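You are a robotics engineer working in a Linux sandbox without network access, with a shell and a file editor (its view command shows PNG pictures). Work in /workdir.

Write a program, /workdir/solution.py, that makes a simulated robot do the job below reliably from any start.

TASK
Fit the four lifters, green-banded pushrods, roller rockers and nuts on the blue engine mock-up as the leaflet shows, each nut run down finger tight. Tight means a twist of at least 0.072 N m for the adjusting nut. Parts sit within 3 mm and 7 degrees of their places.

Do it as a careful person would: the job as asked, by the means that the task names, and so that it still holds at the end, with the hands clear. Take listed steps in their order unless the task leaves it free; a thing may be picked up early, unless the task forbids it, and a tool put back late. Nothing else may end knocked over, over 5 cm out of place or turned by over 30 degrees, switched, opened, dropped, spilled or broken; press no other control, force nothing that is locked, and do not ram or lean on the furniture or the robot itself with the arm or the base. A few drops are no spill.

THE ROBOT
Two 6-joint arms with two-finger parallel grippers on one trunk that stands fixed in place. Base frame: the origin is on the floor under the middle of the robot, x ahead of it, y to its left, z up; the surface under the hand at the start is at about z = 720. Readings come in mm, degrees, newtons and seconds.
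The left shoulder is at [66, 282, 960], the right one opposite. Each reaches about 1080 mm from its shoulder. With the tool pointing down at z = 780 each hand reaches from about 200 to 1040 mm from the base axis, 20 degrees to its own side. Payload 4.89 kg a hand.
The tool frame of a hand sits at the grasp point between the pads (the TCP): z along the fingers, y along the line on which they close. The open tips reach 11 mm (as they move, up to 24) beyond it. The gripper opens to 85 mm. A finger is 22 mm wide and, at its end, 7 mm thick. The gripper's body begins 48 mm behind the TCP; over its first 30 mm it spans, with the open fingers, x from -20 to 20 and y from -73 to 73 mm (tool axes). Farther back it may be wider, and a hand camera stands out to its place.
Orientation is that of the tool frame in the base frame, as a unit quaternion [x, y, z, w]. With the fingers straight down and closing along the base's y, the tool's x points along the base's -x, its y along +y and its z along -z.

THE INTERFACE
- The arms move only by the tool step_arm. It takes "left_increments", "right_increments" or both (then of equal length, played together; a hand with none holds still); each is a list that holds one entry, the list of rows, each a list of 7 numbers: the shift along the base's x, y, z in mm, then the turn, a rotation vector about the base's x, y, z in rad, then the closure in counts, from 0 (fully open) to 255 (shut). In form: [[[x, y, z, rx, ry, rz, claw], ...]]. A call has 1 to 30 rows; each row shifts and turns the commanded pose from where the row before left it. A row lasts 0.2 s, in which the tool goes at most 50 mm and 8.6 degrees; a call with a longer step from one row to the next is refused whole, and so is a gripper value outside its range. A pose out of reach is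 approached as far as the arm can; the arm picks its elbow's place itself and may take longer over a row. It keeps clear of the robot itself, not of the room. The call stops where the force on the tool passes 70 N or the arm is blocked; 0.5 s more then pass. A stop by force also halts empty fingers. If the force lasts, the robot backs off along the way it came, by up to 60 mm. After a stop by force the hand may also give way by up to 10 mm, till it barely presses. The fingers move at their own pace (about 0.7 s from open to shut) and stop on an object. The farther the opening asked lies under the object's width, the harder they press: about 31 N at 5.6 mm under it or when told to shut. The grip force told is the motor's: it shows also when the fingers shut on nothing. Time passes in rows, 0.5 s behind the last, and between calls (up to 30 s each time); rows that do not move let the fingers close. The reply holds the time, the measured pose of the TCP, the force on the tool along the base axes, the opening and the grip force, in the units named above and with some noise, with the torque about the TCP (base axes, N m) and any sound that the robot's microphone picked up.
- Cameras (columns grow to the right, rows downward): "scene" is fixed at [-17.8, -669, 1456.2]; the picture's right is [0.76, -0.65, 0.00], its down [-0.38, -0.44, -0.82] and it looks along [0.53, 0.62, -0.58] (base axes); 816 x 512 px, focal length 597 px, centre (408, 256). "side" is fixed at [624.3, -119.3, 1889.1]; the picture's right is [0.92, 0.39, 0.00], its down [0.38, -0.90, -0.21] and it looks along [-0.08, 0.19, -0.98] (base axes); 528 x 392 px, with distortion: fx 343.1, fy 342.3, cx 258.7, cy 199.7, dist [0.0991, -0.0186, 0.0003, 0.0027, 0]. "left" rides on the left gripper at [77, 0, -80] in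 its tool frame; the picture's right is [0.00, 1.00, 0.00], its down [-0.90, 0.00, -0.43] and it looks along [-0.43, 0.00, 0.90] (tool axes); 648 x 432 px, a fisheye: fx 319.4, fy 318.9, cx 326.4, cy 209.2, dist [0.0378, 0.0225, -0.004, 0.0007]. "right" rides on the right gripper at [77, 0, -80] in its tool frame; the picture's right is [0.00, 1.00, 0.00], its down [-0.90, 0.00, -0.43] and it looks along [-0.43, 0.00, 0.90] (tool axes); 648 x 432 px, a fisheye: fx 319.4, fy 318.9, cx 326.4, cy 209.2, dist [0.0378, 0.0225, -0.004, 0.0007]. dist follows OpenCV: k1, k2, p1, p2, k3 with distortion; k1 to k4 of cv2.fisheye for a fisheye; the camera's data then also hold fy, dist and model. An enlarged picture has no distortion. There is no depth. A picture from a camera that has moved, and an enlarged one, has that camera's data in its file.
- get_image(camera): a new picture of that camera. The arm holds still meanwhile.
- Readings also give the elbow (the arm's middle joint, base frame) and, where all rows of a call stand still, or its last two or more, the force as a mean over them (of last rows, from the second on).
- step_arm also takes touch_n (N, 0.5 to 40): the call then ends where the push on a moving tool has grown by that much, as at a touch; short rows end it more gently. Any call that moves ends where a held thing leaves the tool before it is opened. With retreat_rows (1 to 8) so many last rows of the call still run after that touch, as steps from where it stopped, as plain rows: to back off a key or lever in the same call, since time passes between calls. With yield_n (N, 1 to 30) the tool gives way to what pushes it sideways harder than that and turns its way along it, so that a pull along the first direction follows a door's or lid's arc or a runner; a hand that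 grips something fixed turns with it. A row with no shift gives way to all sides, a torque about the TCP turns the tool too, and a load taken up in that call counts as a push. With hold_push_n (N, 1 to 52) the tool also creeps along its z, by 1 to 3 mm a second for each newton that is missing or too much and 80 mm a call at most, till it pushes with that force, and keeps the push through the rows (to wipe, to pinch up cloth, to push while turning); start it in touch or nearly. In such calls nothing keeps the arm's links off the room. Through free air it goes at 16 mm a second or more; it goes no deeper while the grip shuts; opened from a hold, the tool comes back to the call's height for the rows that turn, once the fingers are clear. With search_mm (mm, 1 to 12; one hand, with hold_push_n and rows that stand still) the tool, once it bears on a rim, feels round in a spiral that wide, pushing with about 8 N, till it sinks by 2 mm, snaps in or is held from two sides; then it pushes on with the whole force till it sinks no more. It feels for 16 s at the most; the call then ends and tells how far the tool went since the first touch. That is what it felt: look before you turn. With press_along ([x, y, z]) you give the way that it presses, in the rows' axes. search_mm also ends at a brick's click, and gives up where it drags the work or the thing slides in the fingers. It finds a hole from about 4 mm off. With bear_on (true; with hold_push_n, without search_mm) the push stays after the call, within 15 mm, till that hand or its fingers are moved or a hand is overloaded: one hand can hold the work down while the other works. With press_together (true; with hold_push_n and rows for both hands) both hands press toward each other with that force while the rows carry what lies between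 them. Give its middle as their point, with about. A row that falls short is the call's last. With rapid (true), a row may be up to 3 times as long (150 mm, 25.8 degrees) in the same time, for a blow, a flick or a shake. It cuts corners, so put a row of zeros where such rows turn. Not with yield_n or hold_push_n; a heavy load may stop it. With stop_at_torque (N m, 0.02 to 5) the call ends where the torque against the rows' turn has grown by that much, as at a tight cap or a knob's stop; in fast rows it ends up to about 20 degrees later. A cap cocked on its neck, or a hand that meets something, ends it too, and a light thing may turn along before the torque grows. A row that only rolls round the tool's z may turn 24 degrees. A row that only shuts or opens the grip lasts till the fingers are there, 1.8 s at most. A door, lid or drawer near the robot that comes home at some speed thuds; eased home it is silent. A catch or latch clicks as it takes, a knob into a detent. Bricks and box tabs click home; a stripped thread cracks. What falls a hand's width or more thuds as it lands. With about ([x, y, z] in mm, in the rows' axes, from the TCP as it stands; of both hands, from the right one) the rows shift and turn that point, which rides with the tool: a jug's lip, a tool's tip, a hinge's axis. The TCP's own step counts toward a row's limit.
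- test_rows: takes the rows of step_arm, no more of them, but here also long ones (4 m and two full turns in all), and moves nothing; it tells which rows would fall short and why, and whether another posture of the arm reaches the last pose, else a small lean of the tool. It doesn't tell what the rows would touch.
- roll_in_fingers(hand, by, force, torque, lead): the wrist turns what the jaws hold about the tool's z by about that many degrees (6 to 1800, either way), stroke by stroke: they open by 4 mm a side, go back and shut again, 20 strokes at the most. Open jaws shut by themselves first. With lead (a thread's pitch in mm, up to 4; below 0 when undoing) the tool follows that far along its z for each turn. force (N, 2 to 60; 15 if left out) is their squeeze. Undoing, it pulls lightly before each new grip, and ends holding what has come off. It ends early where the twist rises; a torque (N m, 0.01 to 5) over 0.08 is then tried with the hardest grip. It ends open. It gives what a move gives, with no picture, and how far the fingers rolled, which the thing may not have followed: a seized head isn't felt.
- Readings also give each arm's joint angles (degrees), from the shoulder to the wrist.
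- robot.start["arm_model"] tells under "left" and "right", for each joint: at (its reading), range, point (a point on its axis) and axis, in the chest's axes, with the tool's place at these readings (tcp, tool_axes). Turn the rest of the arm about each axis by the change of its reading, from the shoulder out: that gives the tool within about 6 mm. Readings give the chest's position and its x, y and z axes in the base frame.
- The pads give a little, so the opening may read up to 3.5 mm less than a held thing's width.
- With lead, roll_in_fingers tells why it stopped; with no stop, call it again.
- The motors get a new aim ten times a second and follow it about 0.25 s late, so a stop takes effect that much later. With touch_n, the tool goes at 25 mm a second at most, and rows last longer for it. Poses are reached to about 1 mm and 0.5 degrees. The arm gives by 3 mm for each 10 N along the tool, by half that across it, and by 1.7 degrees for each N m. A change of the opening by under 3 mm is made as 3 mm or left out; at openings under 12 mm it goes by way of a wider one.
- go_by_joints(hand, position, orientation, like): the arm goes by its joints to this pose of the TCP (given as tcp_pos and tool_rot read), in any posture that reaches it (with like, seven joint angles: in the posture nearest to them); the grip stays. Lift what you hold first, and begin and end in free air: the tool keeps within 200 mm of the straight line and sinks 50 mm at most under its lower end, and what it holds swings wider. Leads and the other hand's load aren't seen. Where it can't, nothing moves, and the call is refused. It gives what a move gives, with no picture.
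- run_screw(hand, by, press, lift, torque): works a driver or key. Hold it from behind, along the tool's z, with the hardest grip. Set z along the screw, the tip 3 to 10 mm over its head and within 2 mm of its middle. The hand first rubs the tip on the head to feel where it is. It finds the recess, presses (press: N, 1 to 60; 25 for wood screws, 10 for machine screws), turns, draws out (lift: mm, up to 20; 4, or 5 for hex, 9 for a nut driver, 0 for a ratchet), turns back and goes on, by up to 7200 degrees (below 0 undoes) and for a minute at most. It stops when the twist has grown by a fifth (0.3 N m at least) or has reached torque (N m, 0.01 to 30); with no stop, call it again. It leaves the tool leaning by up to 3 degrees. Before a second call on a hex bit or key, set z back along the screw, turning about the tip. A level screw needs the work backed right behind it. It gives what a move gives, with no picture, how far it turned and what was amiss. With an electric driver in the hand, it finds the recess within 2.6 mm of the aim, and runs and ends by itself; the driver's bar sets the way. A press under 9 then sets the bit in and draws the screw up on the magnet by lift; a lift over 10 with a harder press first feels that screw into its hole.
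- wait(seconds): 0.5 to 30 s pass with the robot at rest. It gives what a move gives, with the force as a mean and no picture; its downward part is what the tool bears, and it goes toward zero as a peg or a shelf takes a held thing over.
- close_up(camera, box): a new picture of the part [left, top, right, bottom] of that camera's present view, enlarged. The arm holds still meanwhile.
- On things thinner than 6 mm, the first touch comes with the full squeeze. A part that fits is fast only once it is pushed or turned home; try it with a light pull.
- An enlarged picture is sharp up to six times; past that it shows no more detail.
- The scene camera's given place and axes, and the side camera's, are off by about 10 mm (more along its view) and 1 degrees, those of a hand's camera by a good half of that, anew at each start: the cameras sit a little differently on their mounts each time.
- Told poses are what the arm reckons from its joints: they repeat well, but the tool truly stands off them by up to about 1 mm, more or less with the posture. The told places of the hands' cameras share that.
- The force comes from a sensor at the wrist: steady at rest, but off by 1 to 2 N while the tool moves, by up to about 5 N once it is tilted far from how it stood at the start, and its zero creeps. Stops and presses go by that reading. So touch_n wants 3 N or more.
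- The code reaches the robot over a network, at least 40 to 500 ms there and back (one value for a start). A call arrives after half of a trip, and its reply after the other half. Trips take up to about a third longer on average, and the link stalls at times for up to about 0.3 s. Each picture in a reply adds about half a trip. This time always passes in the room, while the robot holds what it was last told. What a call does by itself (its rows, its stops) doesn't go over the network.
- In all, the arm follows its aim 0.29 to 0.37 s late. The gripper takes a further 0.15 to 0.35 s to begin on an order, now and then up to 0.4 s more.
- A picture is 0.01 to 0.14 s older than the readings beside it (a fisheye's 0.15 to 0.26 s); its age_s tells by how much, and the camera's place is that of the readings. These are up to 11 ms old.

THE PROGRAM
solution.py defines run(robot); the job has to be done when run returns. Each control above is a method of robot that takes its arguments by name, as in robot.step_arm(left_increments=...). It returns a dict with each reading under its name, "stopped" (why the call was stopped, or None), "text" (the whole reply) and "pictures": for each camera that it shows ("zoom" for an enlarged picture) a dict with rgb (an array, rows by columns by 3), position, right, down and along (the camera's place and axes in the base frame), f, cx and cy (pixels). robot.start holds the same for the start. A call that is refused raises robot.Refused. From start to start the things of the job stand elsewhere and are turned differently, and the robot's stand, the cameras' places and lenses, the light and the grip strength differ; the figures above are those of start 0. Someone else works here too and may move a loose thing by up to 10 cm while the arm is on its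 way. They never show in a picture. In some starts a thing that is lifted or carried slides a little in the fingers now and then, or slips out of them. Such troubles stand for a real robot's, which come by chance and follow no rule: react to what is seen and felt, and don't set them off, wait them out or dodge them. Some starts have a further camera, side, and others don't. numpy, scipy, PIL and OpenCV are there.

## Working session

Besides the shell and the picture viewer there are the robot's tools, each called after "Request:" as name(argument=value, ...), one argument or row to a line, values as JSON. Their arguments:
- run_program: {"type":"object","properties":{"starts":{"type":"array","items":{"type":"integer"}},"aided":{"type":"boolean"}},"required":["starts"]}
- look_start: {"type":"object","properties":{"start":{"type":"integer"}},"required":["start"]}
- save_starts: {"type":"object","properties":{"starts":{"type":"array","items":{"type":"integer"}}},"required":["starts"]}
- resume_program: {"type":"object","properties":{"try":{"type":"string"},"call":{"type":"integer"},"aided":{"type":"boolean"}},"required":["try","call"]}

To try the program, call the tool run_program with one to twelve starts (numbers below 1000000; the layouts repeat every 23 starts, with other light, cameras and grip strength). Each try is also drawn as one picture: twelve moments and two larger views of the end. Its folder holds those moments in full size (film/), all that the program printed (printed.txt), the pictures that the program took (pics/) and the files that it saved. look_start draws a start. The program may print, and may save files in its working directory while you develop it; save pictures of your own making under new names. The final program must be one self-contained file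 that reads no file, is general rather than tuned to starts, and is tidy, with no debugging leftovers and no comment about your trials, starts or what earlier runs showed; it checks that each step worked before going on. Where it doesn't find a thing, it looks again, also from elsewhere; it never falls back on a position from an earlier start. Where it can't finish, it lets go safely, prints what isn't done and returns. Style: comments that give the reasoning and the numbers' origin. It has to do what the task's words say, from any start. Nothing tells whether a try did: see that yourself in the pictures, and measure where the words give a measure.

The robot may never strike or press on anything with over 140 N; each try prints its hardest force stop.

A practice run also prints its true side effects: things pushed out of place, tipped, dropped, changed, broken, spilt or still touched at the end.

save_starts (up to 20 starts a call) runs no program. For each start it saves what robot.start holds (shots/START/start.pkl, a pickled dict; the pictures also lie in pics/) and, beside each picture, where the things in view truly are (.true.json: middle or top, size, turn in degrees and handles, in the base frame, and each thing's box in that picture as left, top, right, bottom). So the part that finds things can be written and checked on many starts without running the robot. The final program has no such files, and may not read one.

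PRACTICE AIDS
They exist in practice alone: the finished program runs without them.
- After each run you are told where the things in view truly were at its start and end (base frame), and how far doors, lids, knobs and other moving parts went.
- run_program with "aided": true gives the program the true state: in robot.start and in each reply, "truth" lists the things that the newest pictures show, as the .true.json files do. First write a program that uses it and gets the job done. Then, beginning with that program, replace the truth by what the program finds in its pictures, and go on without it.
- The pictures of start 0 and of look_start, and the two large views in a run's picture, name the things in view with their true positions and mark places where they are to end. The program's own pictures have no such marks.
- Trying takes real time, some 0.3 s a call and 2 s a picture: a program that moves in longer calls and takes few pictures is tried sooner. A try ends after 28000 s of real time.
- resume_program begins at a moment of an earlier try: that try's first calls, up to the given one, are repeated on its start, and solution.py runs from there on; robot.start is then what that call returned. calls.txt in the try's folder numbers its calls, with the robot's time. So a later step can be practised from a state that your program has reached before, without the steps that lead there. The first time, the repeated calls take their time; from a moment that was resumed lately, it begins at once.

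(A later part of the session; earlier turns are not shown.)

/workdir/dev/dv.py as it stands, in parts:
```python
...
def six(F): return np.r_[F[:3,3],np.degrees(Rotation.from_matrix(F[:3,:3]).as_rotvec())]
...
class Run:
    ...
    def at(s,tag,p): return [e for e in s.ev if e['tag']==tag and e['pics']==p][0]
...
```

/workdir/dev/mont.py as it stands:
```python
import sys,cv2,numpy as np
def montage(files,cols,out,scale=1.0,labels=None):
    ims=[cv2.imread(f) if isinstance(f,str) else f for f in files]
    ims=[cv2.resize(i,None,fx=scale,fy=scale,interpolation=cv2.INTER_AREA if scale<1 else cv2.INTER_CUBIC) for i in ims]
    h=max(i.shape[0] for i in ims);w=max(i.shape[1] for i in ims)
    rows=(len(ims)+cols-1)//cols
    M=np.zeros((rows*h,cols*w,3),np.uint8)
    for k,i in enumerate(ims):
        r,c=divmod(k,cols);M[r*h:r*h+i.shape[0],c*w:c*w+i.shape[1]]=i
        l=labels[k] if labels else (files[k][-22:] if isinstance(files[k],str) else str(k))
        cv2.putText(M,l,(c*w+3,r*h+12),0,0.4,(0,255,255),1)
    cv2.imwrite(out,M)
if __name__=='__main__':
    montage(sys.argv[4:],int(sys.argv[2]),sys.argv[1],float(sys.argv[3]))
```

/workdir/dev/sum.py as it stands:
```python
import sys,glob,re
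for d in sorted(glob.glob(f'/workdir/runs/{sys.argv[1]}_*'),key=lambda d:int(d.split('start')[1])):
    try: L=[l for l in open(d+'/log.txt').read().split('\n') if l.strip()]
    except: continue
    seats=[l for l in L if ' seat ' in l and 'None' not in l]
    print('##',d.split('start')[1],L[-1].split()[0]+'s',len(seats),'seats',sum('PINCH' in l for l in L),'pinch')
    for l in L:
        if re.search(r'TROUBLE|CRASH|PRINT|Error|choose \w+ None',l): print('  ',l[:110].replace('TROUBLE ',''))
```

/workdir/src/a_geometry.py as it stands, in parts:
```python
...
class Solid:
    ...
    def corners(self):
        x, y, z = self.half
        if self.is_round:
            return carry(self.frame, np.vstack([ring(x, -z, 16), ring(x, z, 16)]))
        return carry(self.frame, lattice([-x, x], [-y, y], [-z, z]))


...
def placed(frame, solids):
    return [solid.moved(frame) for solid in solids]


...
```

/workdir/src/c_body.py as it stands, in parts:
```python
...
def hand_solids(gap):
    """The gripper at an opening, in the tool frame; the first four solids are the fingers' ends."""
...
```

Request:
run_program(
  starts=[30,36,28,32,43,26],
  aided=true,
)

```text
start 30: the program ran to its end; ended at 4630 s after 1288 calls; force stops 0; side effects: none; picture: runs/026_start30/film.png
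truly, at the start (base frame, mm): solid lifter middle [846.0, 71.0, 745.0], turned -174.0 degrees; green-banded pushrod middle [704.0, 156.0, 809.0], turned -98.0 degrees; roller rocker middle [733.0, -290.0, 738.0], turned -161.0 degrees; solid lifter middle [709.0, 24.0, 751.0], turned 116.0 degrees; green-banded pushrod middle [691.0, 61.0, 809.0], turned -98.0 degrees; roller rocker middle [836.0, -200.0, 739.0], turned -61.0 degrees; solid lifter middle [674.0, 199.0, 745.0], turned -73.0 degrees; green-banded pushrod middle [768.0, 147.0, 809.0], turned -98.0 degrees; roller rocker middle [833.0, -455.0, 739.0], turned -67.0 degrees; solid lifter middle [561.0, -141.0, 745.0], turned -52.0 degrees; green-banded pushrod middle [761.0, 100.0, 809.0], turned -98.0 degrees; roller rocker middle [830.0, -143.0, 739.0], turned 26.0 degrees; adjusting nut middle [706.0, -503.0, 728.0], turned 53.0 degrees; adjusting nut middle [553.0, -239.0, 728.0], turned -6.0 degrees; adjusting nut middle [604.0, -472.0, 728.0], turned 92.0 degrees; adjusting nut middle [682.0, -386.0, 740.0], turned -150.0 degrees
truly, at the end (base frame, mm): solid lifter middle [615.0, -164.0, 791.0], turned -98.0 degrees; green-banded pushrod middle [629.0, -96.0, 894.0], turned -107.0 degrees; roller rocker middle [670.0, -164.0, 981.0], turned 180.0 degrees; solid lifter middle [615.0, -206.0, 791.0], turned 148.0 degrees; green-banded pushrod middle [629.0, -206.0, 894.0], turned -67.0 degrees; roller rocker middle [670.0, -96.0, 981.0], turned 179.0 degrees; solid lifter middle [615.0, -96.0, 791.0], turned 89.0 degrees; green-banded pushrod middle [629.0, -53.0, 894.0], turned -119.0 degrees; roller rocker middle [670.0, -54.0, 981.0], turned 179.0 degrees; solid lifter middle [615.0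, -54.0, 791.0], turned -53.0 degrees; green-banded pushrod middle [629.0, -164.0, 894.0], turned -107.0 degrees; roller rocker middle [670.0, -206.0, 981.0], turned 180.0 degrees; adjusting nut middle [668.0, -96.0, 999.0], turned -160.0 degrees; adjusting nut middle [668.0, -206.0, 999.0], turned -44.0 degrees; adjusting nut middle [668.0, -54.0, 999.0], turned 150.0 degrees; adjusting nut middle [668.0, -164.0, 999.0], turned 158.0 degrees
[0, 0, 0, 0] 4

start 36: the program ran to its end; ended at 2462 s after 822 calls; force stops 0; side effects: none; picture: runs/026_start36/film.png
truly, at the start (base frame, mm): solid lifter middle [537.0, -317.0, 731.0], turned 90.0 degrees; green-banded pushrod middle [711.0, -124.0, 809.0], turned -90.0 degrees; roller rocker middle [645.0, -589.0, 741.0], turned -100.0 degrees; solid lifter middle [528.0, -111.0, 745.0], turned -149.0 degrees; green-banded pushrod middle [712.0, -220.0, 809.0], turned -89.0 degrees; roller rocker middle [731.0, -593.0, 739.0], turned 9.0 degrees; solid lifter middle [683.0, -286.0, 753.0], turned 102.0 degrees; green-banded pushrod middle [776.0, -123.0, 809.0], turned -89.0 degrees; roller rocker middle [558.0, -798.0, 739.0], turned -90.0 degrees; solid lifter middle [753.0, -272.0, 745.0], turned 117.0 degrees; green-banded pushrod middle [776.0, -171.0, 809.0], turned -90.0 degrees; roller rocker middle [824.0, -557.0, 739.0], turned 100.0 degrees; adjusting nut middle [524.0, -675.0, 728.0], turned 41.0 degrees; adjusting nut middle [694.0, -702.0, 740.0], turned 120.0 degrees; adjusting nut middle [627.0, -784.0, 728.0], turned -78.0 degrees; adjusting nut middle [606.0, -703.0, 740.0], turned 163.0 degrees
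truly, at the end (base frame, mm): solid lifter middle [615.0, -464.0, 791.0], turned -108.0 degrees; green-banded pushrod middle [630.0, -396.0, 894.0], turned -106.0 degrees; roller rocker middle [645.0, -589.0, 741.0], turned -100.0 degrees; solid lifter middle [615.0, -354.0, 791.0], turned -176.0 degrees; green-banded pushrod middle [836.0, -803.0, 724.0], turned -90.0 degrees; roller rocker middle [731.0, -593.0, 739.0], turned 9.0 degrees; solid lifter middle [615.0, -396.0, 791.0], turned 177.0 degrees; green-banded pushrod middle [630.0, -354.0, 894.0], turned -105.0 degrees; roller rocker middle [558.0, -798.0, 739.0], turned -90.0 degrees; solid lifter middle [615.0, -506.0, 791.0], turned 177.0 degrees; green-banded pushrod middle [630.0, -464.0, 894.0], turned -107.0 degrees; roller rocker middle [824.0, -557.0, 739.0], turned 100.0 degrees; adjusting nut middle [524.0, -675.0, 728.0], turned 41.0 degrees; adjusting nut middle [694.0, -702.0, 740.0], turned 120.0 degrees; adjusting nut middle [627.0, -784.0, 728.0], turned -78.0 degrees; adjusting nut middle [606.0, -703.0, 740.0], turned 163.0 degrees
[0, 1, 4, 4] 8

start 28: the program ran to its end; ended at 3102 s after 876 calls; force stops 0; side effects: none; picture: runs/026_start28/film.png
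truly, at the start (base frame, mm): solid lifter middle [447.0, -171.0, 745.0], turned -107.0 degrees; green-banded pushrod middle [608.0, 183.0, 809.0], turned -91.0 degrees; roller rocker middle [743.0, -314.0, 739.0], turned 46.0 degrees; solid lifter middle [575.0, 36.0, 745.0], turned -150.0 degrees; green-banded pushrod middle [606.0, 87.0, 809.0], turned -91.0 degrees; roller rocker middle [519.0, -354.0, 751.0], turned -81.0 degrees; solid lifter middle [726.0, 139.0, 745.0], turned 109.0 degrees; green-banded pushrod middle [673.0, 181.0, 809.0], turned -91.0 degrees; roller rocker middle [528.0, -292.0, 740.0], turned -16.0 degrees; solid lifter middle [458.0, 8.0, 745.0], turned -71.0 degrees; green-banded pushrod middle [672.0, 134.0, 809.0], turned -91.0 degrees; roller rocker middle [516.0, -517.0, 733.0], turned -180.0 degrees; adjusting nut middle [450.0, -239.0, 728.0], turned 52.0 degrees; adjusting nut middle [729.0, -204.0, 728.0], turned 171.0 degrees; adjusting nut middle [756.0, -386.0, 728.0], turned 157.0 degrees; adjusting nut middle [419.0, -465.0, 728.0], turned -146.0 degrees
truly, at the end (base frame, mm): solid lifter middle [515.0, -164.0, 791.0], turned -60.0 degrees; green-banded pushrod middle [529.0, -206.0, 894.0], turned -104.0 degrees; roller rocker middle [570.0, -96.0, 981.0], turned 179.0 degrees; solid lifter middle [515.0, -206.0, 791.0], turned -90.0 degrees; green-banded pushrod middle [529.0, -163.0, 894.0], turned -121.0 degrees; roller rocker middle [570.0, -54.0, 981.0], turned 179.0 degrees; solid lifter middle [515.0, -54.0, 791.0], turned -132.0 degrees; green-banded pushrod middle [529.0, -54.0, 894.0], turned -107.0 degrees; roller rocker middle [570.0, -206.0, 980.0], turned 180.0 degrees; solid lifter middle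 [515.0, -96.0, 791.0], turned -27.0 degrees; green-banded pushrod middle [529.0, -95.0, 894.0], turned -104.0 degrees; roller rocker middle [570.0, -164.0, 981.0], turned 179.0 degrees; adjusting nut middle [568.0, -164.0, 999.0], turned 19.0 degrees; adjusting nut middle [568.0, -206.0, 999.0], turned 59.0 degrees; adjusting nut middle [568.0, -96.0, 999.0], turned 53.0 degrees; adjusting nut middle [568.0, -54.0, 999.0], turned 27.0 degrees
[0, 0, 0, 0] 0

start 32: the program ran to its end; ended at 7990 s after 3083 calls; force stops 0; side effects: vt arm0 on the floor; picture: runs/026_start32/film.png
truly, at the start (base frame, mm): solid lifter middle [659.0, 203.0, 750.0], turned 178.0 degrees; green-banded pushrod middle [519.0, 249.0, 809.0], turned -46.0 degrees; roller rocker middle [850.0, 173.0, 737.0], turned -63.0 degrees; solid lifter middle [647.0, -100.0, 731.0], turned -41.0 degrees; green-banded pushrod middle [586.0, 181.0, 809.0], turned -46.0 degrees; roller rocker middle [878.0, -214.0, 751.0], turned -46.0 degrees; solid lifter middle [617.0, 351.0, 745.0], turned 62.0 degrees; green-banded pushrod middle [566.0, 295.0, 809.0], turned -46.0 degrees; roller rocker middle [866.0, -47.0, 741.0], turned 136.0 degrees; solid lifter middle [693.0, 325.0, 745.0], turned 121.0 degrees; green-banded pushrod middle [599.0, 261.0, 809.0], turned -46.0 degrees; roller rocker middle [947.0, 13.0, 739.0], turned -86.0 degrees; adjusting nut middle [664.0, -132.0, 728.0], turned -71.0 degrees; adjusting nut middle [885.0, -126.0, 740.0], turned -169.0 degrees; adjusting nut middle [1027.0, -55.0, 728.0], turned -7.0 degrees; adjusting nut middle [757.0, -131.0, 736.0], turned 11.0 degrees
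truly, at the end (base frame, mm): solid lifter middle [722.0, -64.0, 791.0], turned 58.0 degrees; green-banded pushrod middle [655.0, 24.0, 894.0], turned -45.0 degrees; roller rocker middle [862.0, -152.0, 19.0], turned -44.0 degrees; solid lifter middle [692.0, -35.0, 791.0], turned 60.0 degrees; green-banded pushrod middle [733.0, -54.0, 894.0], turned 30.0 degrees; roller rocker middle [653.0, 82.0, 981.0], turned -137.0 degrees; solid lifter middle [615.0, 43.0, 791.0], turned -151.0 degrees; green-banded pushrod middle [626.0, 53.0, 894.0], turned -60.0 degrees; roller rocker middle [731.0, 4.0, 981.0], turned -135.0 degrees; solid lifter middle [644.0, 13.0, 791.0], turned -136.0 degrees; green-banded pushrod middle [703.0, -24.0, 894.0], turned -60.0 degrees; roller rocker middle [683.0, 52.0, 981.0], turned -135.0 degrees; adjusting nut middle [664.0, -132.0, 728.0], turned -71.0 degrees; adjusting nut middle [885.0, -126.0, 740.0], turned -171.0 degrees; adjusting nut middle [1027.0, -55.0, 728.0], turned -7.0 degrees; adjusting nut middle [757.0, -131.0, 736.0], turned 11.0 degrees
[0, 0, 1, 4] 8

start 43: the program ran to its end; ended at 3386 s after 934 calls; force stops 0; side effects: none; picture: runs/026_start43/film.png
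truly, at the start (base frame, mm): solid lifter middle [380.0, -135.0, 745.0], turned 29.0 degrees; green-banded pushrod middle [593.0, 1.0, 809.0], turned -93.0 degrees; roller rocker middle [688.0, -391.0, 739.0], turned -83.0 degrees; solid lifter middle [391.0, -310.0, 745.0], turned 57.0 degrees; green-banded pushrod middle [588.0, -96.0, 809.0], turned -93.0 degrees; roller rocker middle [482.0, -435.0, 745.0], turned 18.0 degrees; solid lifter middle [573.0, 68.0, 745.0], turned -5.0 degrees; green-banded pushrod middle [658.0, -3.0, 809.0], turned -93.0 degrees; roller rocker middle [649.0, -593.0, 741.0], turned -13.0 degrees; solid lifter middle [678.0, -177.0, 745.0], turned 36.0 degrees; green-banded pushrod middle [655.0, -50.0, 809.0], turned -93.0 degrees; roller rocker middle [501.0, -642.0, 733.0], turned 12.0 degrees; adjusting nut middle [361.0, -536.0, 728.0], turned 138.0 degrees; adjusting nut middle [380.0, -237.0, 728.0], turned -103.0 degrees; adjusting nut middle [671.0, -335.0, 728.0], turned 172.0 degrees; adjusting nut middle [692.0, -496.0, 728.0], turned -132.0 degrees
truly, at the end (base frame, mm): solid lifter middle [465.0, -204.0, 791.0], turned -46.0 degrees; green-banded pushrod middle [480.0, -246.0, 894.0], turned -104.0 degrees; roller rocker middle [520.0, -314.0, 981.0], turned 180.0 degrees; solid lifter middle [465.0, -246.0, 791.0], turned 132.0 degrees; green-banded pushrod middle [480.0, -356.0, 894.0], turned -15.0 degrees; roller rocker middle [520.0, -356.0, 981.0], turned -179.0 degrees; solid lifter middle [465.0, -314.0, 791.0], turned 130.0 degrees; green-banded pushrod middle [479.0, -314.0, 894.0], turned -103.0 degrees; roller rocker middle [520.0, -204.0, 981.0], turned -180.0 degrees; solid lifter middle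 [465.0, -356.0, 791.0], turned -145.0 degrees; green-banded pushrod middle [479.0, -204.0, 894.0], turned -104.0 degrees; roller rocker middle [520.0, -246.0, 981.0], turned 179.0 degrees; adjusting nut middle [518.0, -246.0, 999.0], turned 95.0 degrees; adjusting nut middle [518.0, -204.0, 999.0], turned 18.0 degrees; adjusting nut middle [518.0, -314.0, 999.0], turned -108.0 degrees; adjusting nut middle [518.0, -356.0, 999.0], turned -168.0 degrees
[0, 0, 0, 0] 0

start 26: the program ran to its end; ended at 4262 s after 1232 calls; force stops 0; side effects: none; picture: runs/026_start26/film.png
truly, at the start (base frame, mm): solid lifter middle [724.0, 256.0, 745.0], turned -28.0 degrees; green-banded pushrod middle [612.0, 374.0, 809.0], turned -90.0 degrees; roller rocker middle [731.0, -68.0, 739.0], turned -30.0 degrees; solid lifter middle [424.0, 390.0, 745.0], turned 90.0 degrees; green-banded pushrod middle [612.0, 278.0, 809.0], turned -90.0 degrees; roller rocker middle [495.0, -346.0, 738.0], turned -70.0 degrees; solid lifter middle [462.0, 233.0, 745.0], turned 102.0 degrees; green-banded pushrod middle [677.0, 374.0, 809.0], turned -90.0 degrees; roller rocker middle [748.0, 27.0, 739.0], turned 34.0 degrees; solid lifter middle [543.0, 408.0, 745.0], turned -138.0 degrees; green-banded pushrod middle [677.0, 326.0, 809.0], turned -90.0 degrees; roller rocker middle [783.0, -132.0, 739.0], turned -158.0 degrees; adjusting nut middle [597.0, -97.0, 732.0], turned 112.0 degrees; adjusting nut middle [413.0, -128.0, 728.0], turned 76.0 degrees; adjusting nut middle [640.0, -110.0, 740.0], turned -61.0 degrees; adjusting nut middle [486.0, -117.0, 740.0], turned -106.0 degrees
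truly, at the end (base frame, mm): solid lifter middle [515.0, -6.0, 791.0], turned 44.0 degrees; green-banded pushrod middle [529.0, 104.0, 894.0], turned -89.0 degrees; roller rocker middle [570.0, 146.0, 981.0], turned 179.0 degrees; solid lifter middle [515.0, 36.0, 791.0], turned 42.0 degrees; green-banded pushrod middle [529.0, 36.0, 894.0], turned -107.0 degrees; roller rocker middle [570.0, -6.0, 981.0], turned 179.0 degrees; solid lifter middle [515.0, 104.0, 791.0], turned 87.0 degrees; green-banded pushrod middle [529.0, 146.0, 894.0], turned -107.0 degrees; roller rocker middle [570.0, 104.0, 981.0], turned 179.0 degrees; solid lifter middle [515.0, 146.0, 791.0], turned -54.0 degrees; green-banded pushrod middle [529.0, -6.0, 894.0], turned -106.0 degrees; roller rocker middle [570.0, 36.0, 981.0], turned -180.0 degrees; adjusting nut middle [568.0, -6.0, 999.0], turned -18.0 degrees; adjusting nut middle [568.0, 36.0, 999.0], turned 34.0 degrees; adjusting nut middle [568.0, 104.0, 999.0], turned 44.0 degrees; adjusting nut middle [568.0, 146.0, 999.0], turned 26.0 degrees
[0, 0, 0, 0] 4
```

```bash
cd /workdir; python -W ignore dev/sum.py 026; grep -h SURPRISE runs/026_*/log.txt | cut -c1-120
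```

```text
## 26 4252s 25 seats 4 pinch
   1414 p148 no rocker is where one was seen
   2102 p241 no more rockers are to be seen
   3455 p333 the fingers shut to 0.0 mm, which is not on the nut
   3636 p368 choose left None 760cpu
   3737 p374 the right arm stopped on its way: stopped in row 5 (right hand): the held thing left the too
   4252 p424 PRINT All sixteen parts are fitted, and the nuts are tight.
## 28 3092s 22 seats 1 pinch
   3092 p247 PRINT All sixteen parts are fitted, and the nuts are tight.
## 30 4619s 24 seats 4 pinch
   767 p105 choose left None 310cpu
   829 p109 choose right None 337cpu
   965 p119 the left arm stopped on its way: stopped in row 5 (left hand): the held thing left the tool; 
   1989 p225 no rocker is where one was seen
   2345 p294 a peg board is no longer where it was seen
   3483 p394 the right arm stopped on its way: stopped in row 13 (right hand): the held thing left the to
   4619 p470 PRINT All sixteen parts are fitted, and the nuts are tight.
## 32 7989s 18 seats 83 pinch
   3018 p297 the left hand stopped in a narrow place: stopped in row 1 (left hand): the held thing left t
   3320 p346 the right hand stopped in a narrow place: stopped in row 3 (right hand): the held thing left
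   3867 p421 choose left None 885cpu
   4373 p469 the right hand stopped in a narrow place: stopped in row 3 (right hand): the held thing left
   4534 p504 choose right None 1037cpu
   4586 p508 choose left None 1042cpu
   4608 p512 choose left None 1049cpu
   4957 p542 the right hand stopped in a narrow place: stopped in row 3 (right hand): the held thing left
   5294 p593 choose left None 1191cpu
   7390 p803 the right arm stopped on its way: stopped in row 16 (right hand): the held thing left the to
   7553 p837 no rocker is where one was seen
   7745 p896 no more rockers are to be seen
   7989 p955 no more rockers are to be seen
## 36 2460s 14 seats 0 pinch
   676 p76 choose right None 218cpu
   744 p80 choose left None 237cpu
   1415 p136 the fingers shut to 0.0 mm, which is not on the pushrod
   1604 p173 the fingers shut to 0.0 mm, which is not on the pushrod
   1801 p210 the fingers shut to 0.0 mm, which is not on the pushrod
   1913 p241 no pushrod is where one was seen
   2050 p272 no pushrod is where one was seen
   2187 p303 no pushrod is where one was seen
   2324 p334 no pushrod is where one was seen
   2460 p365 no pushrod is where one was seen
## 43 3379s 20 seats 2 pinch
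   3379 p257 PRINT All sixteen parts are fitted, and the nuts are tight.
933 p99 SURPRISE lifter -76.0 3 None 0.45 -0.1,5.6,2.9,10.2,-2.7,30.1
725 p83 SURPRISE lifter 76.0 3 None 0.22 -0.6,1.5,-0.3,4.3,6.5,-0.1
840 p97 SURPRISE lifter -76.0 3 None 0.47 1.2,-1.5,0.5,-1.1,-0.2,45.0
1481 p176 SURPRISE lifter -34.0 3 None 0.44 -1.5,-0.1,0.9,1.7,5.4,14.8
```

```bash
cd /workdir && cat dev/lg.sh; grep -v " seat " runs/026_start36/log.txt | cut -c1-190 | sed -n 14,75p
```

```text
#!/bin/bash
# lg.sh run t0 t1
sed -E 's/stopped in row [0-9]+ \((left|right) hand\): (the force ?o?|it sank an?d? ?)//; s/ extra the (left|right) tool went since the first touch:/ went /' /workdir/runs/$1/log.txt | awk -v a=$2 -v b=$3 '$1>=a && $1<=b' | cut -c1-${4:-150}
608 p69 in_hand 0.91 slid -0.4,0.1,-0.2 0.2 [err -0.8,0.2,-0.1 tilt 0/0]
622 p69  stop r 4 stopped in row 5 (right hand): the force o short -2.2,0.3,24.2 at -72,-40,125 F 1,1,-2
676 p75 measure lifter True 3 0.88 85,158,25 [err -0.2,-0.0,-0.5 tilt 0/0]
676 p76 choose right None 218cpu
744 p79 measure lifter True 3 0.88 85,158,25 [err -0.1,0.4,-0.5 tilt 0/0]
744 p80 choose left None 237cpu
801 p83 measure lifter True 3 0.85 85,158,25 [err -0.2,-0.0,-0.5 tilt 0/0]
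831 p87 measure pushrod True 3 0.91 43,210,89 [err -0.6,-0.3,-0.6 tilt 2/2]
831 p88 choose right pushrod st None cost 15.7 w 8 gaps 21 21 grip -24,0,61,0,110,0 lean 68>20 269cpu
869 p90 took gap 8.0 sc 0.93 trim 0.0,-0.0,-0.8 dev -1.6,0.7,-0.2
888 p90  stop r 4 stopped in row 15 (right hand): the force  short -0.3,-1.5,4.4 at 110,-361,29 F -0,0,-0
895 p90 set down pushrod 170,-361,4
936 p93 measure lifter True 3 0.86 85,158,25 [err -0.1,-0.0,-0.5 tilt 0/0]
936 p94 choose right lifter st -76.0 cost 11.7 w 22 gaps 30 35 grip -14,0,31,0,135,0 lean 45>45 307cpu
989 p96 took gap 21.5 sc 0.81 trim 0.0,-0.1,0.3 dev -1.5,-0.5,-0.2
1020 p97 in_hand 0.61 slid -0.0,0.8,-0.0 0.5 [err -0.1,0.6,-0.4 tilt 0/0]
1034 p97  stop r 4 stopped in row 5 (right hand): the force o short -0.6,0.4,24.5 at -65,-83,127 F 0,0,-1
1092 p103 measure pushrod True 3 0.90 108,306,89 [err -0.4,-0.8,-0.5 tilt 2/2]
1092 p104 choose right pushrod st 76.0 cost 6.5 w 8 gaps 21 21 grip -4,0,88,0,165,0 lean 13>5 338cpu
1114 p106 took gap 8.0 sc 0.91 trim 0.1,-0.2,0.1 dev -0.9,-0.8,-2.4
1124 p107 in_hand 0.66 slid -0.2,1.1,-0.1 0.2 [err -0.5,-0.2,-0.1 tilt 0/0]
1136 p107  stop r 4 stopped in row 5 (right hand): the force o short 0.3,0.6,3.0 at -57,76,262 F 0,-0,0
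1182 p113 measure pushrod True 3 0.89 43,306,89 [err -0.3,0.0,-0.5 tilt 2/2]
1182 p114 choose right pushrod st 34.0 cost 6.5 w 8 gaps 21 21 grip -4,0,88,0,165,0 lean 13>5 353cpu
1208 p116 took gap 8.0 sc 0.92 trim -0.1,-0.3,-0.1 dev -1.4,0.1,1.1
1221 p117 in_hand 0.73 slid -0.2,-0.5,-0.1 0.3 [err 0.2,-0.4,-0.2 tilt 0/0]
1280 p123 measure pushrod True 3 0.90 108,259,89 [err -0.1,-0.1,-0.6 tilt 2/2]
1280 p124 choose right pushrod st -34.0 cost 6.5 w 8 gaps 21 21 grip -4,0,88,0,165,0 lean 13>5 365cpu
1302 p126 took gap 8.0 sc 0.88 trim 0.0,-0.4,-0.1 dev -2.5,-0.0,2.2
1320 p127 in_hand 0.59 slid -0.7,-0.5,-0.3 0.4 [err -0.5,-0.3,0.1 tilt 0/0]
1387 p133 measure pushrod True 3 0.87 168,-361,4 [err -0.2,-0.1,-0.6 tilt 90/90]
1387 p134 choose right pushrod st -76.0 cost 15.5 w 8 gaps 21 21 grip 24,0,26,-0,-110,-0 lean 20>60 377cpu
1415 p136 TROUBLE the fingers shut to 0.0 mm, which is not on the pushrod
1527 p167 stock 21 pus74 peg54 pum69 red88 red86 pus86 roc81 roc73 roc71 roc66 nut83 nut79 nut77 nut77
1580 p170 measure pushrod True 3 0.88 168,-365,5 [err -0.4,-0.1,-0.1 tilt 90/90]
1580 p171 choose right pushrod st -76.0 cost 15.0 w 8 gaps 21 21 grip -24,0,26,0,110,0 lean 20>60 430cpu
1604 p173 TROUBLE the fingers shut to 0.0 mm, which is not on the pushrod
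1720 p204 stock 21 pus71 peg54 pum73 red87 red85 pus88 roc84 roc71 roc68 roc64 nut87 nut81 nut78 nut77
1772 p207 measure pushrod True 3 0.86 169,-368,4 [err 0.2,0.4,-0.6 tilt 90/90]
1772 p208 choose right pushrod st -76.0 cost 16.1 w 8 gaps 21 21 grip 24,0,1,-0,-110,-0 lean 20>61 485cpu
1801 p210 TROUBLE the fingers shut to 0.0 mm, which is not on the pushrod
1913 p241 stock 21 pus77 peg52 pum72 red89 red86 pus88 roc82 roc71 roc70 roc63 nut82 nut79 nut78 nut77
1913 p241 measure pushrod False 0 0.88 168,-374,4 [err -0.2,-0.8,-0.2 tilt 90/90]
1913 p241 TROUBLE no pushrod is where one was seen
2050 p272 stock 21 pus74 peg54 pum72 red79 red72 pus86 roc80 roc72 roc69 roc63 nut80 nut80 nut77 nut76
2050 p272 measure pushrod False 0 0.86 168,-374,4 [err 0.1,-0.9,-0.3 tilt 90/90]
2050 p272 TROUBLE no pushrod is where one was seen
2187 p303 stock 21 pus74 peg54 pum71 red89 red86 pus86 roc80 roc71 roc71 roc64 nut83 nut79 nut78 nut77
2187 p303 measure pushrod False 0 0.86 168,-374,4 [err -0.2,-0.8,-0.3 tilt 90/90]
2187 p303 TROUBLE no pushrod is where one was seen
2324 p334 stock 21 pus75 peg53 pum69 red86 red85 pus88 roc82 roc73 roc69 roc62 nut83 nut80 nut77 nut77
2324 p334 measure pushrod False 0 0.88 168,-374,5 [err -0.1,-0.7,-0.1 tilt 90/90]
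2324 p334 TROUBLE no pushrod is where one was seen
2460 p365 stock 21 pus70 peg52 pum67 red88 red83 pus86 roc82 roc71 roc67 roc62 nut82 nut78 nut78 nut78
2460 p365 measure pushrod False 0 0.86 168,-374,5 [err -0.3,-0.6,-0.0 tilt 90/90]
2460 p365 TROUBLE no pushrod is where one was seen
```

```bash
cd /workdir && dev/lg.sh 026_start32 1700 3500 170 | grep -v " seat \|stock"
```

```text
1704 p159 set down rocker -92,374,19
1728 p162 measure rocker True 3 0.89 -95,373,18 [err -0.6,-0.0,0.1 tilt 159/159]
1728 p163 choose left rocker st None cost 19.7 w 49 gaps 72 62 grip 8,-0,-7,24,-12,-135 lean 0>0 PINCH 414cpu
1753 p165 took gap 25.9 sc 0.86 trim 0.2,0.2,0.1 dev -4.0,-2.4,5.0
1768 p165 set down rocker -91,374,19
1783 p168 measure rocker True 3 0.86 -85,386,18 [err -1.1,0.5,0.5 tilt 155/155]
1783 p169 choose left rocker st None cost 18.4 w 29 gaps 44 42 grip 9,-0,-6,-37,-4,163 lean 0>0 PINCH 427cpu
1810 p171 took gap 25.9 sc 0.72 trim 0.0,-0.2,-0.1 dev 3.6,-2.7,5.6
1829 p171 set down rocker -90,374,21
1847 p174 measure rocker True 3 0.83 -90,371,19 [err -0.6,-0.0,1.0 tilt 156/155]
1847 p175 choose left rocker st None cost 18.5 w 41 gaps 58 54 grip 9,-0,-7,-7,-24,31 lean 0>0 PINCH 440cpu
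1872 p177 took gap 27.2 sc 0.76 trim -0.6,0.3,-0.2 dev -2.1,-3.0,6.8
1883 p177  stop l 4  short -2.4,2.9,5.7 at -88,371,42 F 1,-1,-2
1890 p177 set down rocker -90,374,21
1908 p180 measure rocker True 3 0.84 -94,370,19 [err -0.1,-0.2,0.6 tilt 155/155]
1908 p181 choose left rocker st None cost 18.4 w 29 gaps 44 42 grip 9,0,-6,37,-3,-163 lean 0>0 PINCH 456cpu
1935 p183 took gap 25.9 sc 0.51 trim -0.6,0.1,-0.2 dev -0.4,-0.9,0.8
1943 p183  stop l 4  short -0.8,0.2,2.8 at -91,371,34 F 1,-1,0
1950 p183 set down rocker -91,371,19
1966 p186 measure rocker True 3 0.84 -91,372,18 [err -0.1,0.8,0.2 tilt 155/155]
1966 p187 choose left rocker st None cost 18.4 w 29 gaps 44 42 grip 9,0,-7,36,-4,-164 lean 0>0 PINCH 470cpu
1994 p189 took gap 25.9 sc 0.66 trim -0.1,-0.5,-0.2 dev 0.4,-0.3,0.5
2001 p189  stop l 4  short 0.4,-0.6,3.0 at -90,369,34 F 1,-1,0
2008 p189 set down rocker -90,370,19
2022 p192 measure rocker True 3 0.81 -90,370,18 [err -0.6,0.5,-0.1 tilt 155/155]
2022 p193 choose left rocker st None cost 18.5 w 31 gaps 72 44 grip 9,-1,-7,-35,-5,160 lean 0>0 PINCH 485cpu
2047 p195 took gap 25.9 sc 0.66 trim -0.4,0.5,0.1 dev -0.3,-0.5,0.3
2059 p195  stop l 4  short -1.0,0.6,2.6 at -90,370,33 F 1,-1,-1
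2065 p195 set down rocker -90,371,19
2086 p198 measure rocker True 3 0.82 -91,370,18 [err -0.6,-0.4,-0.2 tilt 155/155]
2086 p199 choose left rocker st None cost 18.8 w 53 gaps 72 66 grip 8,1,-7,-9,-24,45 lean 0>0 PINCH 499cpu
2108 p201 took gap 44.8 sc 0.71 trim -0.1,0.4,0.0 dev 0.1,-0.1,0.6
2118 p201  stop l 4  short 0.3,0.6,3.6 at -89,369,35 F 1,-1,-1
2125 p201 set down rocker -90,370,20
2141 p204 measure rocker True 3 0.85 -88,372,18 [err -0.6,0.4,-0.7 tilt 162/162]
2141 p205 choose left rocker st None cost 19.4 w 48 gaps 72 61 grip 6,1,-7,21,-8,-136 lean 0>0 PINCH 512cpu
2168 p207 took gap 43.2 sc 0.79 trim -0.3,0.4,0.1 dev -0.6,0.4,0.2
2176 p207  stop l 4  short 0.1,0.6,5.8 at -90,369,36 F 0,-1,-0
2182 p207 set down rocker -90,370,21
2196 p210 measure rocker True 3 0.79 -90,370,18 [err -0.4,1.0,0.1 tilt 155/155]
2196 p211 choose left rocker st None cost 18.4 w 31 gaps 72 44 grip 9,1,-7,35,-4,-160 lean 0>0 PINCH 525cpu
2219 p213 took gap 25.9 sc 0.78 trim 0.3,-0.1,0.0 dev -0.6,0.0,0.2
2226 p213  stop l 4  short 0.6,-0.4,3.0 at -90,369,34 F -3,-1,14
2233 p213 set down rocker -89,369,19
2249 p216 measure rocker True 3 0.82 -91,369,18 [err -1.0,1.0,0.2 tilt 155/155]
2249 p217 choose left rocker st None cost 18.5 w 41 gaps 58 54 grip 9,0,-7,-32,-9,146 lean 0>0 PINCH 536cpu
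2274 p219 took gap 25.9 sc 0.82 trim 0.1,-0.2,-0.1 dev 0.3,0.0,1.0
2287 p219  stop l 4  short 0.7,0.5,3.1 at -89,370,34 F 1,-1,-2
2294 p219 set down rocker -89,370,19
2314 p222 measure rocker True 3 0.79 -86,371,18 [err 0.2,-1.0,0.2 tilt 155/155]
2314 p223 choose left rocker st None cost 18.5 w 41 gaps 58 54 grip 9,0,-6,-6,-25,31 lean 0>0 PINCH 548cpu
2336 p225 took gap 25.9 sc 0.75 trim -0.1,0.7,0.1 dev -0.8,-0.3,-0.2
2348 p225  stop l 4  short -0.7,-0.1,2.8 at -90,370,33 F 1,-1,-0
2354 p225 set down rocker -91,370,19
2369 p228 measure rocker True 3 0.78 -94,369,18 [err -0.1,-0.0,0.5 tilt 155/155]
2369 p229 choose left rocker st None cost 18.4 w 29 gaps 44 42 grip 9,-0,-6,-37,-4,163 lean 0>0 PINCH 561cpu
2399 p231 took gap 25.9 sc 0.73 trim -1.4,-0.0,-0.2 dev 0.3,-0.5,0.5
2411 p231  stop l 4  short -0.3,-0.1,2.8 at -90,369,34 F 0,-1,-0
2418 p231 set down rocker -90,370,19
2437 p234 measure rocker True 3 0.87 -89,369,18 [err -0.2,-0.6,0.0 tilt 155/155]
2437 p235 choose left rocker st None cost 18.5 w 41 gaps 58 54 grip 9,0,-6,-7,-25,31 lean 0>0 PINCH 576cpu
2462 p237 took gap 25.9 sc 0.77 trim -0.1,0.5,0.0 dev -0.1,-0.9,0.8
2473 p237  stop l 4  short -0.3,2.2,2.8 at -89,371,34 F 0,-1,0
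2480 p237 set down rocker -89,372,19
2495 p240 measure rocker True 3 0.86 -89,370,18 [err -0.1,0.0,0.1 tilt 155/155]
2495 p241 choose left rocker st None cost 18.5 w 41 gaps 58 54 grip 9,0,-6,-32,-9,145 lean 0>0 PINCH 588cpu
2520 p243 took gap 25.9 sc 0.75 trim -0.3,-0.1,-0.1 dev -0.8,-0.2,0.6
2533 p243  stop l 4  short -0.9,0.0,2.8 at -90,371,34 F 1,-1,0
2540 p243 set down rocker -91,371,19
2555 p246 measure rocker True 3 0.89 -92,370,18 [err -1.0,-0.3,0.2 tilt 155/155]
2555 p247 choose left rocker st None cost 18.4 w 29 gaps 44 42 grip 9,-0,-6,2,-25,-13 lean 0>0 PINCH 600cpu
2580 p249 took gap 25.9 sc 0.65 trim -0.7,0.3,-0.0 dev -0.2,0.3,-0.1
2587 p249  stop l 4  short -0.1,0.2,3.0 at -90,370,33 F 0,-1,1
2594 p249 set down rocker -90,370,19
2610 p252 measure rocker True 3 0.82 -90,370,18 [err -1.4,-0.5,0.2 tilt 155/155]
2610 p253 choose left rocker st None cost 18.8 w 52 gaps 72 65 grip 8,1,-7,-9,-24,44 lean 0>0 PINCH 614cpu
2634 p255 took gap 43.2 sc 0.79 trim 0.3,0.5,0.2 dev -0.9,0.7,0.9
2644 p255  stop l 4  short -0.1,-0.4,7.3 at -89,370,38 F 1,-0,-2
2651 p255 set down rocker -91,370,23
2671 p258 measure rocker True 3 0.87 -85,372,18 [err 0.0,-0.0,0.1 tilt 155/155]
2671 p259 choose left rocker st None cost 18.5 w 41 gaps 58 54 grip 9,-0,-6,-32,-8,145 lean 0>0 PINCH 626cpu
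2692 p261 took gap 25.9 sc 0.78 trim -0.7,0.4,0.3 dev -0.4,0.5,0.3
2707 p261  stop l 4  short 0.3,-2.1,3.2 at -91,369,34 F 1,-0,0
2713 p261 set down rocker -91,368,19
2729 p264 measure rocker True 3 0.87 -88,369,18 [err -1.2,-0.7,-0.4 tilt 155/155]
2729 p265 choose left rocker st None cost 18.7 w 53 gaps 72 66 grip 8,1,-7,-9,-24,45 lean 0>0 PINCH 639cpu
2754 p267 took gap 43.6 sc 0.79 trim 0.3,0.4,0.1 dev -0.5,-0.3,0.6
2764 p267  stop l 4  short -0.5,0.1,5.1 at -89,370,36 F 0,-0,1
2770 p267 set down rocker -90,371,21
2787 p270 measure rocker True 3 0.84 -88,371,19 [err -0.9,0.6,1.2 tilt 155/155]
2787 p271 choose left rocker st None cost 18.5 w 35 gaps 72 48 grip 9,0,-6,34,-7,-153 lean 0>0 PINCH 649cpu
2808 p273 took gap 25.9 sc 0.68 trim 0.1,-0.4,-0.2 dev 0.1,-0.4,0.4
2815 p273  stop l 4  short 0.5,-0.3,3.9 at -90,370,35 F 1,-0,0
2822 p273 set down rocker -90,369,20
2839 p276 measure rocker True 3 0.85 -90,370,18 [err -0.5,0.8,0.4 tilt 155/155]
2839 p277 choose left rocker st None cost 18.4 w 42 gaps 58 55 grip 9,-0,-6,31,-11,-146 lean 0>0 PINCH 663cpu
2862 p279 took gap 25.9 sc 0.77 trim 0.5,-0.1,0.2 dev 0.0,0.1,0.5
2870 p279  stop l 4  short 0.0,0.7,2.9 at -89,370,34 F 1,-0,0
2877 p279 set down rocker -90,370,19
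2892 p282 measure rocker True 3 0.81 -94,369,18 [err -0.4,0.5,0.4 tilt 155/155]
2892 p283 choose left rocker st None cost 18.4 w 42 gaps 58 55 grip 9,-0,-7,31,-11,-146 lean 0>0 PINCH 674cpu
2914 p285 took gap 25.9 sc 0.77 trim 0.5,-0.0,0.2 dev -0.8,-0.3,0.5
2922 p285  stop l 4  short 0.1,0.2,10.5 at -91,370,41 F 1,-0,-0
2928 p285 set down rocker -90,370,26
2944 p288 measure rocker True 3 0.81 -92,370,18 [err -1.0,0.9,0.5 tilt 155/155]
2944 p289 choose left rocker st None cost 18.8 w 53 gaps 72 66 grip 8,1,-7,29,-12,-132 lean 0>0 PINCH 685cpu
2965 p291 took gap 44.8 sc 0.82 trim 0.2,-0.1,0.1 dev 0.2,-0.3,0.2
2974 p291  stop l 4  short 0.5,0.3,4.8 at -89,369,35 F 0,-0,-1
2980 p291 set down rocker -90,370,20
2995 p294 measure rocker True 3 0.85 -89,371,19 [err -1.3,-0.2,0.6 tilt 156/155]
2995 p295 choose left rocker st None cost 18.6 w 45 gaps 72 58 grip 8,1,-7,30,-10,-139 lean 0>0 PINCH 696cpu
3018 p297  stop l 15 stopped in row 1 (left hand): the held thi short -0.4,-0.5,-0.4 at -89,371,36 F -0,-0,1
3018 p297 TROUBLE the left hand stopped in a narrow place: stopped in row 1 (left hand): the held thing left the tool; the commanded pose is now the measured one
3024 p297  stop l 4 n short 0.4,0.4,5.3 at -89,371,37 F 1,-1,0
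3029 p297 set down rocker -89,372,20
3160 p331 measure rocker True 3 0.88 -89,370,19 [err 0.4,0.6,0.9 tilt 155/155]
3160 p332 choose right rocker st None cost 17.9 w 37 gaps 58 50 grip 9,-0,-7,6,-24,-26 lean 0>0 PINCH 744cpu
3184 p334 took gap 25.9 sc 0.65 trim 0.2,-0.0,0.0 dev -0.0,0.6,-0.4
3206 p334  stop r 4  short 0.7,0.2,3.6 at -120,-370,34 F -1,-2,1
3213 p334 set down rocker -119,-370,19
3234 p337 measure rocker True 3 0.90 -120,-369,19 [err 0.4,-0.1,0.8 tilt 155/155]
3234 p338 choose right rocker st None cost 18.2 w 53 gaps 72 66 grip 8,1,-7,29,-12,-131 lean 0>0 PINCH 758cpu
3262 p340 took gap 43.9 sc 0.85 trim -0.4,0.2,0.0 dev 0.4,-0.1,0.3
3272 p340  stop r 4  short 0.7,0.6,5.8 at -118,-369,37 F -0,-2,1
3278 p340 set down rocker -119,-370,22
3295 p343 measure rocker True 3 0.86 -120,-368,19 [err -0.6,-1.2,1.0 tilt 155/155]
3295 p344 choose right rocker st None cost 18.3 w 53 gaps 72 66 grip 8,-0,-7,11,-24,-46 lean 0>0 PINCH 772cpu
3318 p346 took gap 42.8 sc 0.76 trim -0.2,0.3,0.0 dev -0.3,0.1,1.2
3320 p346  stop r 12 stopped in row 3 (right hand): the held th short -0.3,-0.5,0.2 at -120,-368,49 F -0,-2,0
3320 p346 TROUBLE the right hand stopped in a narrow place: stopped in row 3 (right hand): the held thing left the tool; the commanded pose is now the measured one
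3323 p346  stop r 6  short -0.4,-0.1,12.5 at -120,-368,50 F -1,-2,1
3324 p346  stop r 4  short 0.0,0.1,48.6 at -120,-368,50 F -1,-2,1
3472 p380 measure rocker True 3 0.86 63,-166,21 [err 0.8,-0.0,-0.5 tilt 26/26]
3472 p381 choose right rocker st None cost 18.3 w 32 gaps 58 45 grip -4,-2,24,-166,19,-24 lean 12>12 PINCH 821cpu
```

```bash
cd /workdir && awk '$0 ~ /14(0[5-9]|1[0-6])\./' runs/026_start36/calls.txt | cut -c1-220 | head; python -W ignore - <<'E'
exec(open('dev/dv.py').read())
R=Run('026_start36')
for p in (136,173,210):
    e=R.at('trouble',p);E,M,aim,gap=e['arms'][1]
    c=np.vstack([s.corners() for s in placed(aim,hand_solids(8)[:2])]);print(p,six(aim),c[:,2].min(),E[2,3],e['E'][2,3],[t['centre'] for t in e['truth'] if 'rod' in t['name']])
R=Run('026_start26');e=R.at('trouble',333)
for E,M,aim,gap in e['arms']:
    c=np.vstack([s.corners() for s in placed(aim,hand_solids(18)[:2])]);print(six(aim),c[:,2].min(),gap,[t['centre'] for t in e['truth'] if 'nut' in t['name']])
E
dev/lg.sh 026_start26 3380 3760 170
```

```text
429 1405.0 s step_arm
430 1405.5 s close_up
431 1409.7 s step_arm
432 1411.3 s step_arm
433 1412.9 s step_arm
434 1415.0 s step_arm
136 [ 810.24 -791.38  748.29    0.57  159.84   -0.1 ] 721.3691806298518 719.1279577824153 719.3136990026494 [[630.0, -396.0, 894.0], [836.0, -791.0, 724.0], [630.0, -354.0, 894.0], [630.0, -464.0, 894.0]]
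173 [ 808.74 -795.06  748.05 -177.12   -0.3   -31.9 ] 721.1278130480745 719.1279577824153 719.3136990026494 [[630.0, -396.0, 894.0], [836.0, -795.0, 724.0], [630.0, -354.0, 894.0], [630.0, -464.0, 894.0]]
210 [ 835.48 -797.83  748.04   -0.65  160.13    0.11] 721.1283623719839 719.1279577824153 719.3136990026494 [[630.0, -396.0, 894.0], [836.0, -798.0, 724.0], [630.0, -354.0, 894.0], [630.0, -464.0, 894.0]]
[ 300.  600. 1230.   -0. -180.    0.] 1205.4764741532056 85.2 [[597.0, -97.0, 732.0], [568.0, 36.0, 999.0], [568.0, 104.0, 999.0], [568.0, 146.0, 999.0]]
[ 581.17 -102.91  755.38  -24.23  131.98   10.34] 730.4699314307348 30.8 [[597.0, -97.0, 732.0], [568.0, 36.0, 999.0], [568.0, 104.0, 999.0], [568.0, 146.0, 999.0]]
3392 p327 seat nut -34.0 3 6.2 0.60 1.0,0.1,-6.2,-0.8,-3.2,64.1
3429 p330 measure nut True 3 0.91 29,-167,13 [err -0.4,0.5,0.3 tilt 104/104]
3429 p331 choose right nut st None cost 17.3 w 18 gaps 31 31 grip -18,0,-22,0,30,0 lean 46>60 708cpu
3455 p333 TROUBLE the fingers shut to 0.0 mm, which is not on the nut
3489 p336 seat nut -34.0 3 6.6 0.66 -0.4,0.2,-6.6,1.8,1.0,3.4
3556 p364 stock 21 pus74 peg54 pum69 red82 red78 nut82
3636 p367 measure nut True 3 0.95 29,-164,8 [err 0.2,0.3,-0.6 tilt 90/90]
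3636 p368 choose left None 760cpu
3688 p371 measure nut True 3 0.91 29,-165,8 [err -0.3,-0.1,-0.7 tilt 89/90]
3688 p372 choose right nut st None cost 19.2 w 44 gaps 64 57 grip 11,19,0,-31,-118,123 lean 9>9 PINCH 783cpu
3731 p374 took gap 43.2 sc 0.73 trim -0.3,0.2,0.2 dev -0.8,-0.8,-0.0
3737 p374  stop r  stopped in row 5 (right hand): the held th short 130.8,200.1,32.7 at 11,-170,103 F 1,-3,1
3737 p374 TROUBLE the right arm stopped on its way: stopped in row 5 (right hand): the held thing left the tool; the commanded pose is now the measured one
```

```bash
cd /workdir && dev/lg.sh 026_start32 7330 7560 200 | grep -v " seat "; echo; dev/lg.sh 026_start32 4380 4620 170 | grep -v " seat "; echo; dev/lg.sh 026_start32 300 1700 150 | grep -v " seat \|measure\|took\|in_hand"
```

```text
7335 p797  stop r 4  short 0.5,-0.1,2.9 at -120,-370,34 F -1,-2,-1
7342 p797 set down rocker -120,-370,19
7359 p800 measure rocker True 3 0.88 -120,-371,19 [err 1.0,0.1,0.7 tilt 155/155]
7359 p801 choose right rocker st None cost 18.0 w 37 gaps 58 50 grip 9,-0,-7,-33,-8,149 lean 0>0 PINCH 1634cpu
7385 p803 took gap 25.9 sc 0.79 trim -0.4,0.2,-0.1 dev -0.5,0.4,0.1
7390 p803  extra heard:thud
7390 p803  stop r  stopped in row 16 (right hand): the held t short -0.3,-0.0,18.4 at -120,-370,93 F -1,-2,-1
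7390 p803 TROUBLE the right arm stopped on its way: stopped in row 16 (right hand): the held thing left the tool; the commanded pose is now the measured one
7392 p803  extra heard:thud
7496 p834 stock 21 pus69 peg58 pum62 red86 red82 roc46(-57,530,24) nut86 nut81 nut76 nut70
7553 p837 measure rocker False 3 0.46 -57,530,24 [err -361.8,280.5,-237.9 tilt 169/0]
7553 p837 TROUBLE no rocker is where one was seen

4482 p500 stock 21 pus66 peg57 pum63 red85 red79 roc72 roc63 nut86 nut82 nut78 nut69
4534 p503 measure rocker True 3 0.75 162,-181,20 [err 0.7,-0.6,0.2 tilt 46/45]
4534 p504 choose right None 1037cpu
4586 p507 measure rocker True 3 0.79 -122,-366,17 [err -1.0,-0.9,-1.0 tilt 155/155]
4586 p508 choose left None 1042cpu
4608 p511 measure rocker True 3 0.90 161,-180,18 [err -0.3,-0.8,-2.3 tilt 44/45]
4608 p512 choose left None 1049cpu

305 p50  stop l 4 n short -0.9,0.0,24.8 at -60,80,131 F -1,-1,-1
385 p57 choose left lifter st 34.0 cost 7.1 w 22 gaps 35 35 grip -10,0,34,0,150,0 lean 30>30 150cpu
591 p69 choose right lifter st None cost 10.5 w 22 gaps 30 35 grip -18,0,9,0,135,0 lean 45>45 204cpu
639 p71  stop r 4  short 1.4,-0.3,5.9 at 133,-346,36 F 3,0,1
646 p71 set down lifter 151,-351,27
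674 p75 choose right lifter st -34.0 cost 8.8 w 22 gaps 35 35 grip -14,0,31,0,135,0 lean 45>45 222cpu
805 p85 choose left lifter st None cost 19.8 w 25 gaps 32 38 grip 1,-11,34,-98,133,36 lean 18>41 PINCH 261cpu
865 p87  stop l 4  short 1.1,0.3,4.0 at -102,350,58 F 1,-2,2
872 p87 set down lifter -98,370,28
923 p91 choose right lifter st -76.0 cost 6.7 w 22 gaps 35 35 grip -10,0,34,0,150,0 lean 30>30 280cpu
978 p94  stop r 4  short -0.4,1.0,23.7 at -60,-80,132 F 2,-1,-2
1050 p101 choose left pushrod st 76.0 cost 6.5 w 8 gaps 21 21 grip -4,0,88,0,165,0 lean 13>5 301cpu
1145 p111 choose left pushrod st 34.0 cost 6.5 w 8 gaps 21 21 grip -4,0,88,0,165,0 lean 13>5 317cpu
1240 p121 choose left pushrod st -34.0 cost 6.5 w 8 gaps 21 21 grip 4,0,88,-0,-165,-0 lean 13>5 329cpu
1362 p131 choose right pushrod st -76.0 cost 6.5 w 8 gaps 21 21 grip 4,0,88,-0,-165,-0 lean 15>5 340cpu
1413 p134  stop r 4  short 0.7,-1.2,3.2 at -55,-77,262 F 2,-0,2
1450 p141 choose right rocker st None cost 17.5 w 65 gaps 72 78 grip -8,5,18,65,108,18 lean 15>15 PINCH 353cpu
1486 p143  stop r 4  short 0.1,0.3,4.1 at -124,-372,36 F 1,-2,0
1492 p143 set down rocker -119,-370,20
1506 p147 choose right rocker st 76.0 cost 7.4 w 26 gaps 39 39 grip -9,0,16,-174,0,-47 lean 15>30 359cpu
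1550 p150  stop r 4  short 0.7,0.5,3.4 at -9,76,271 F 2,-1,0
1603 p157 choose left rocker st None cost 19.0 w 38 gaps 72 51 grip 17,-3,-0,-5,-71,-26 lean 48>48 PINCH 382cpu
```

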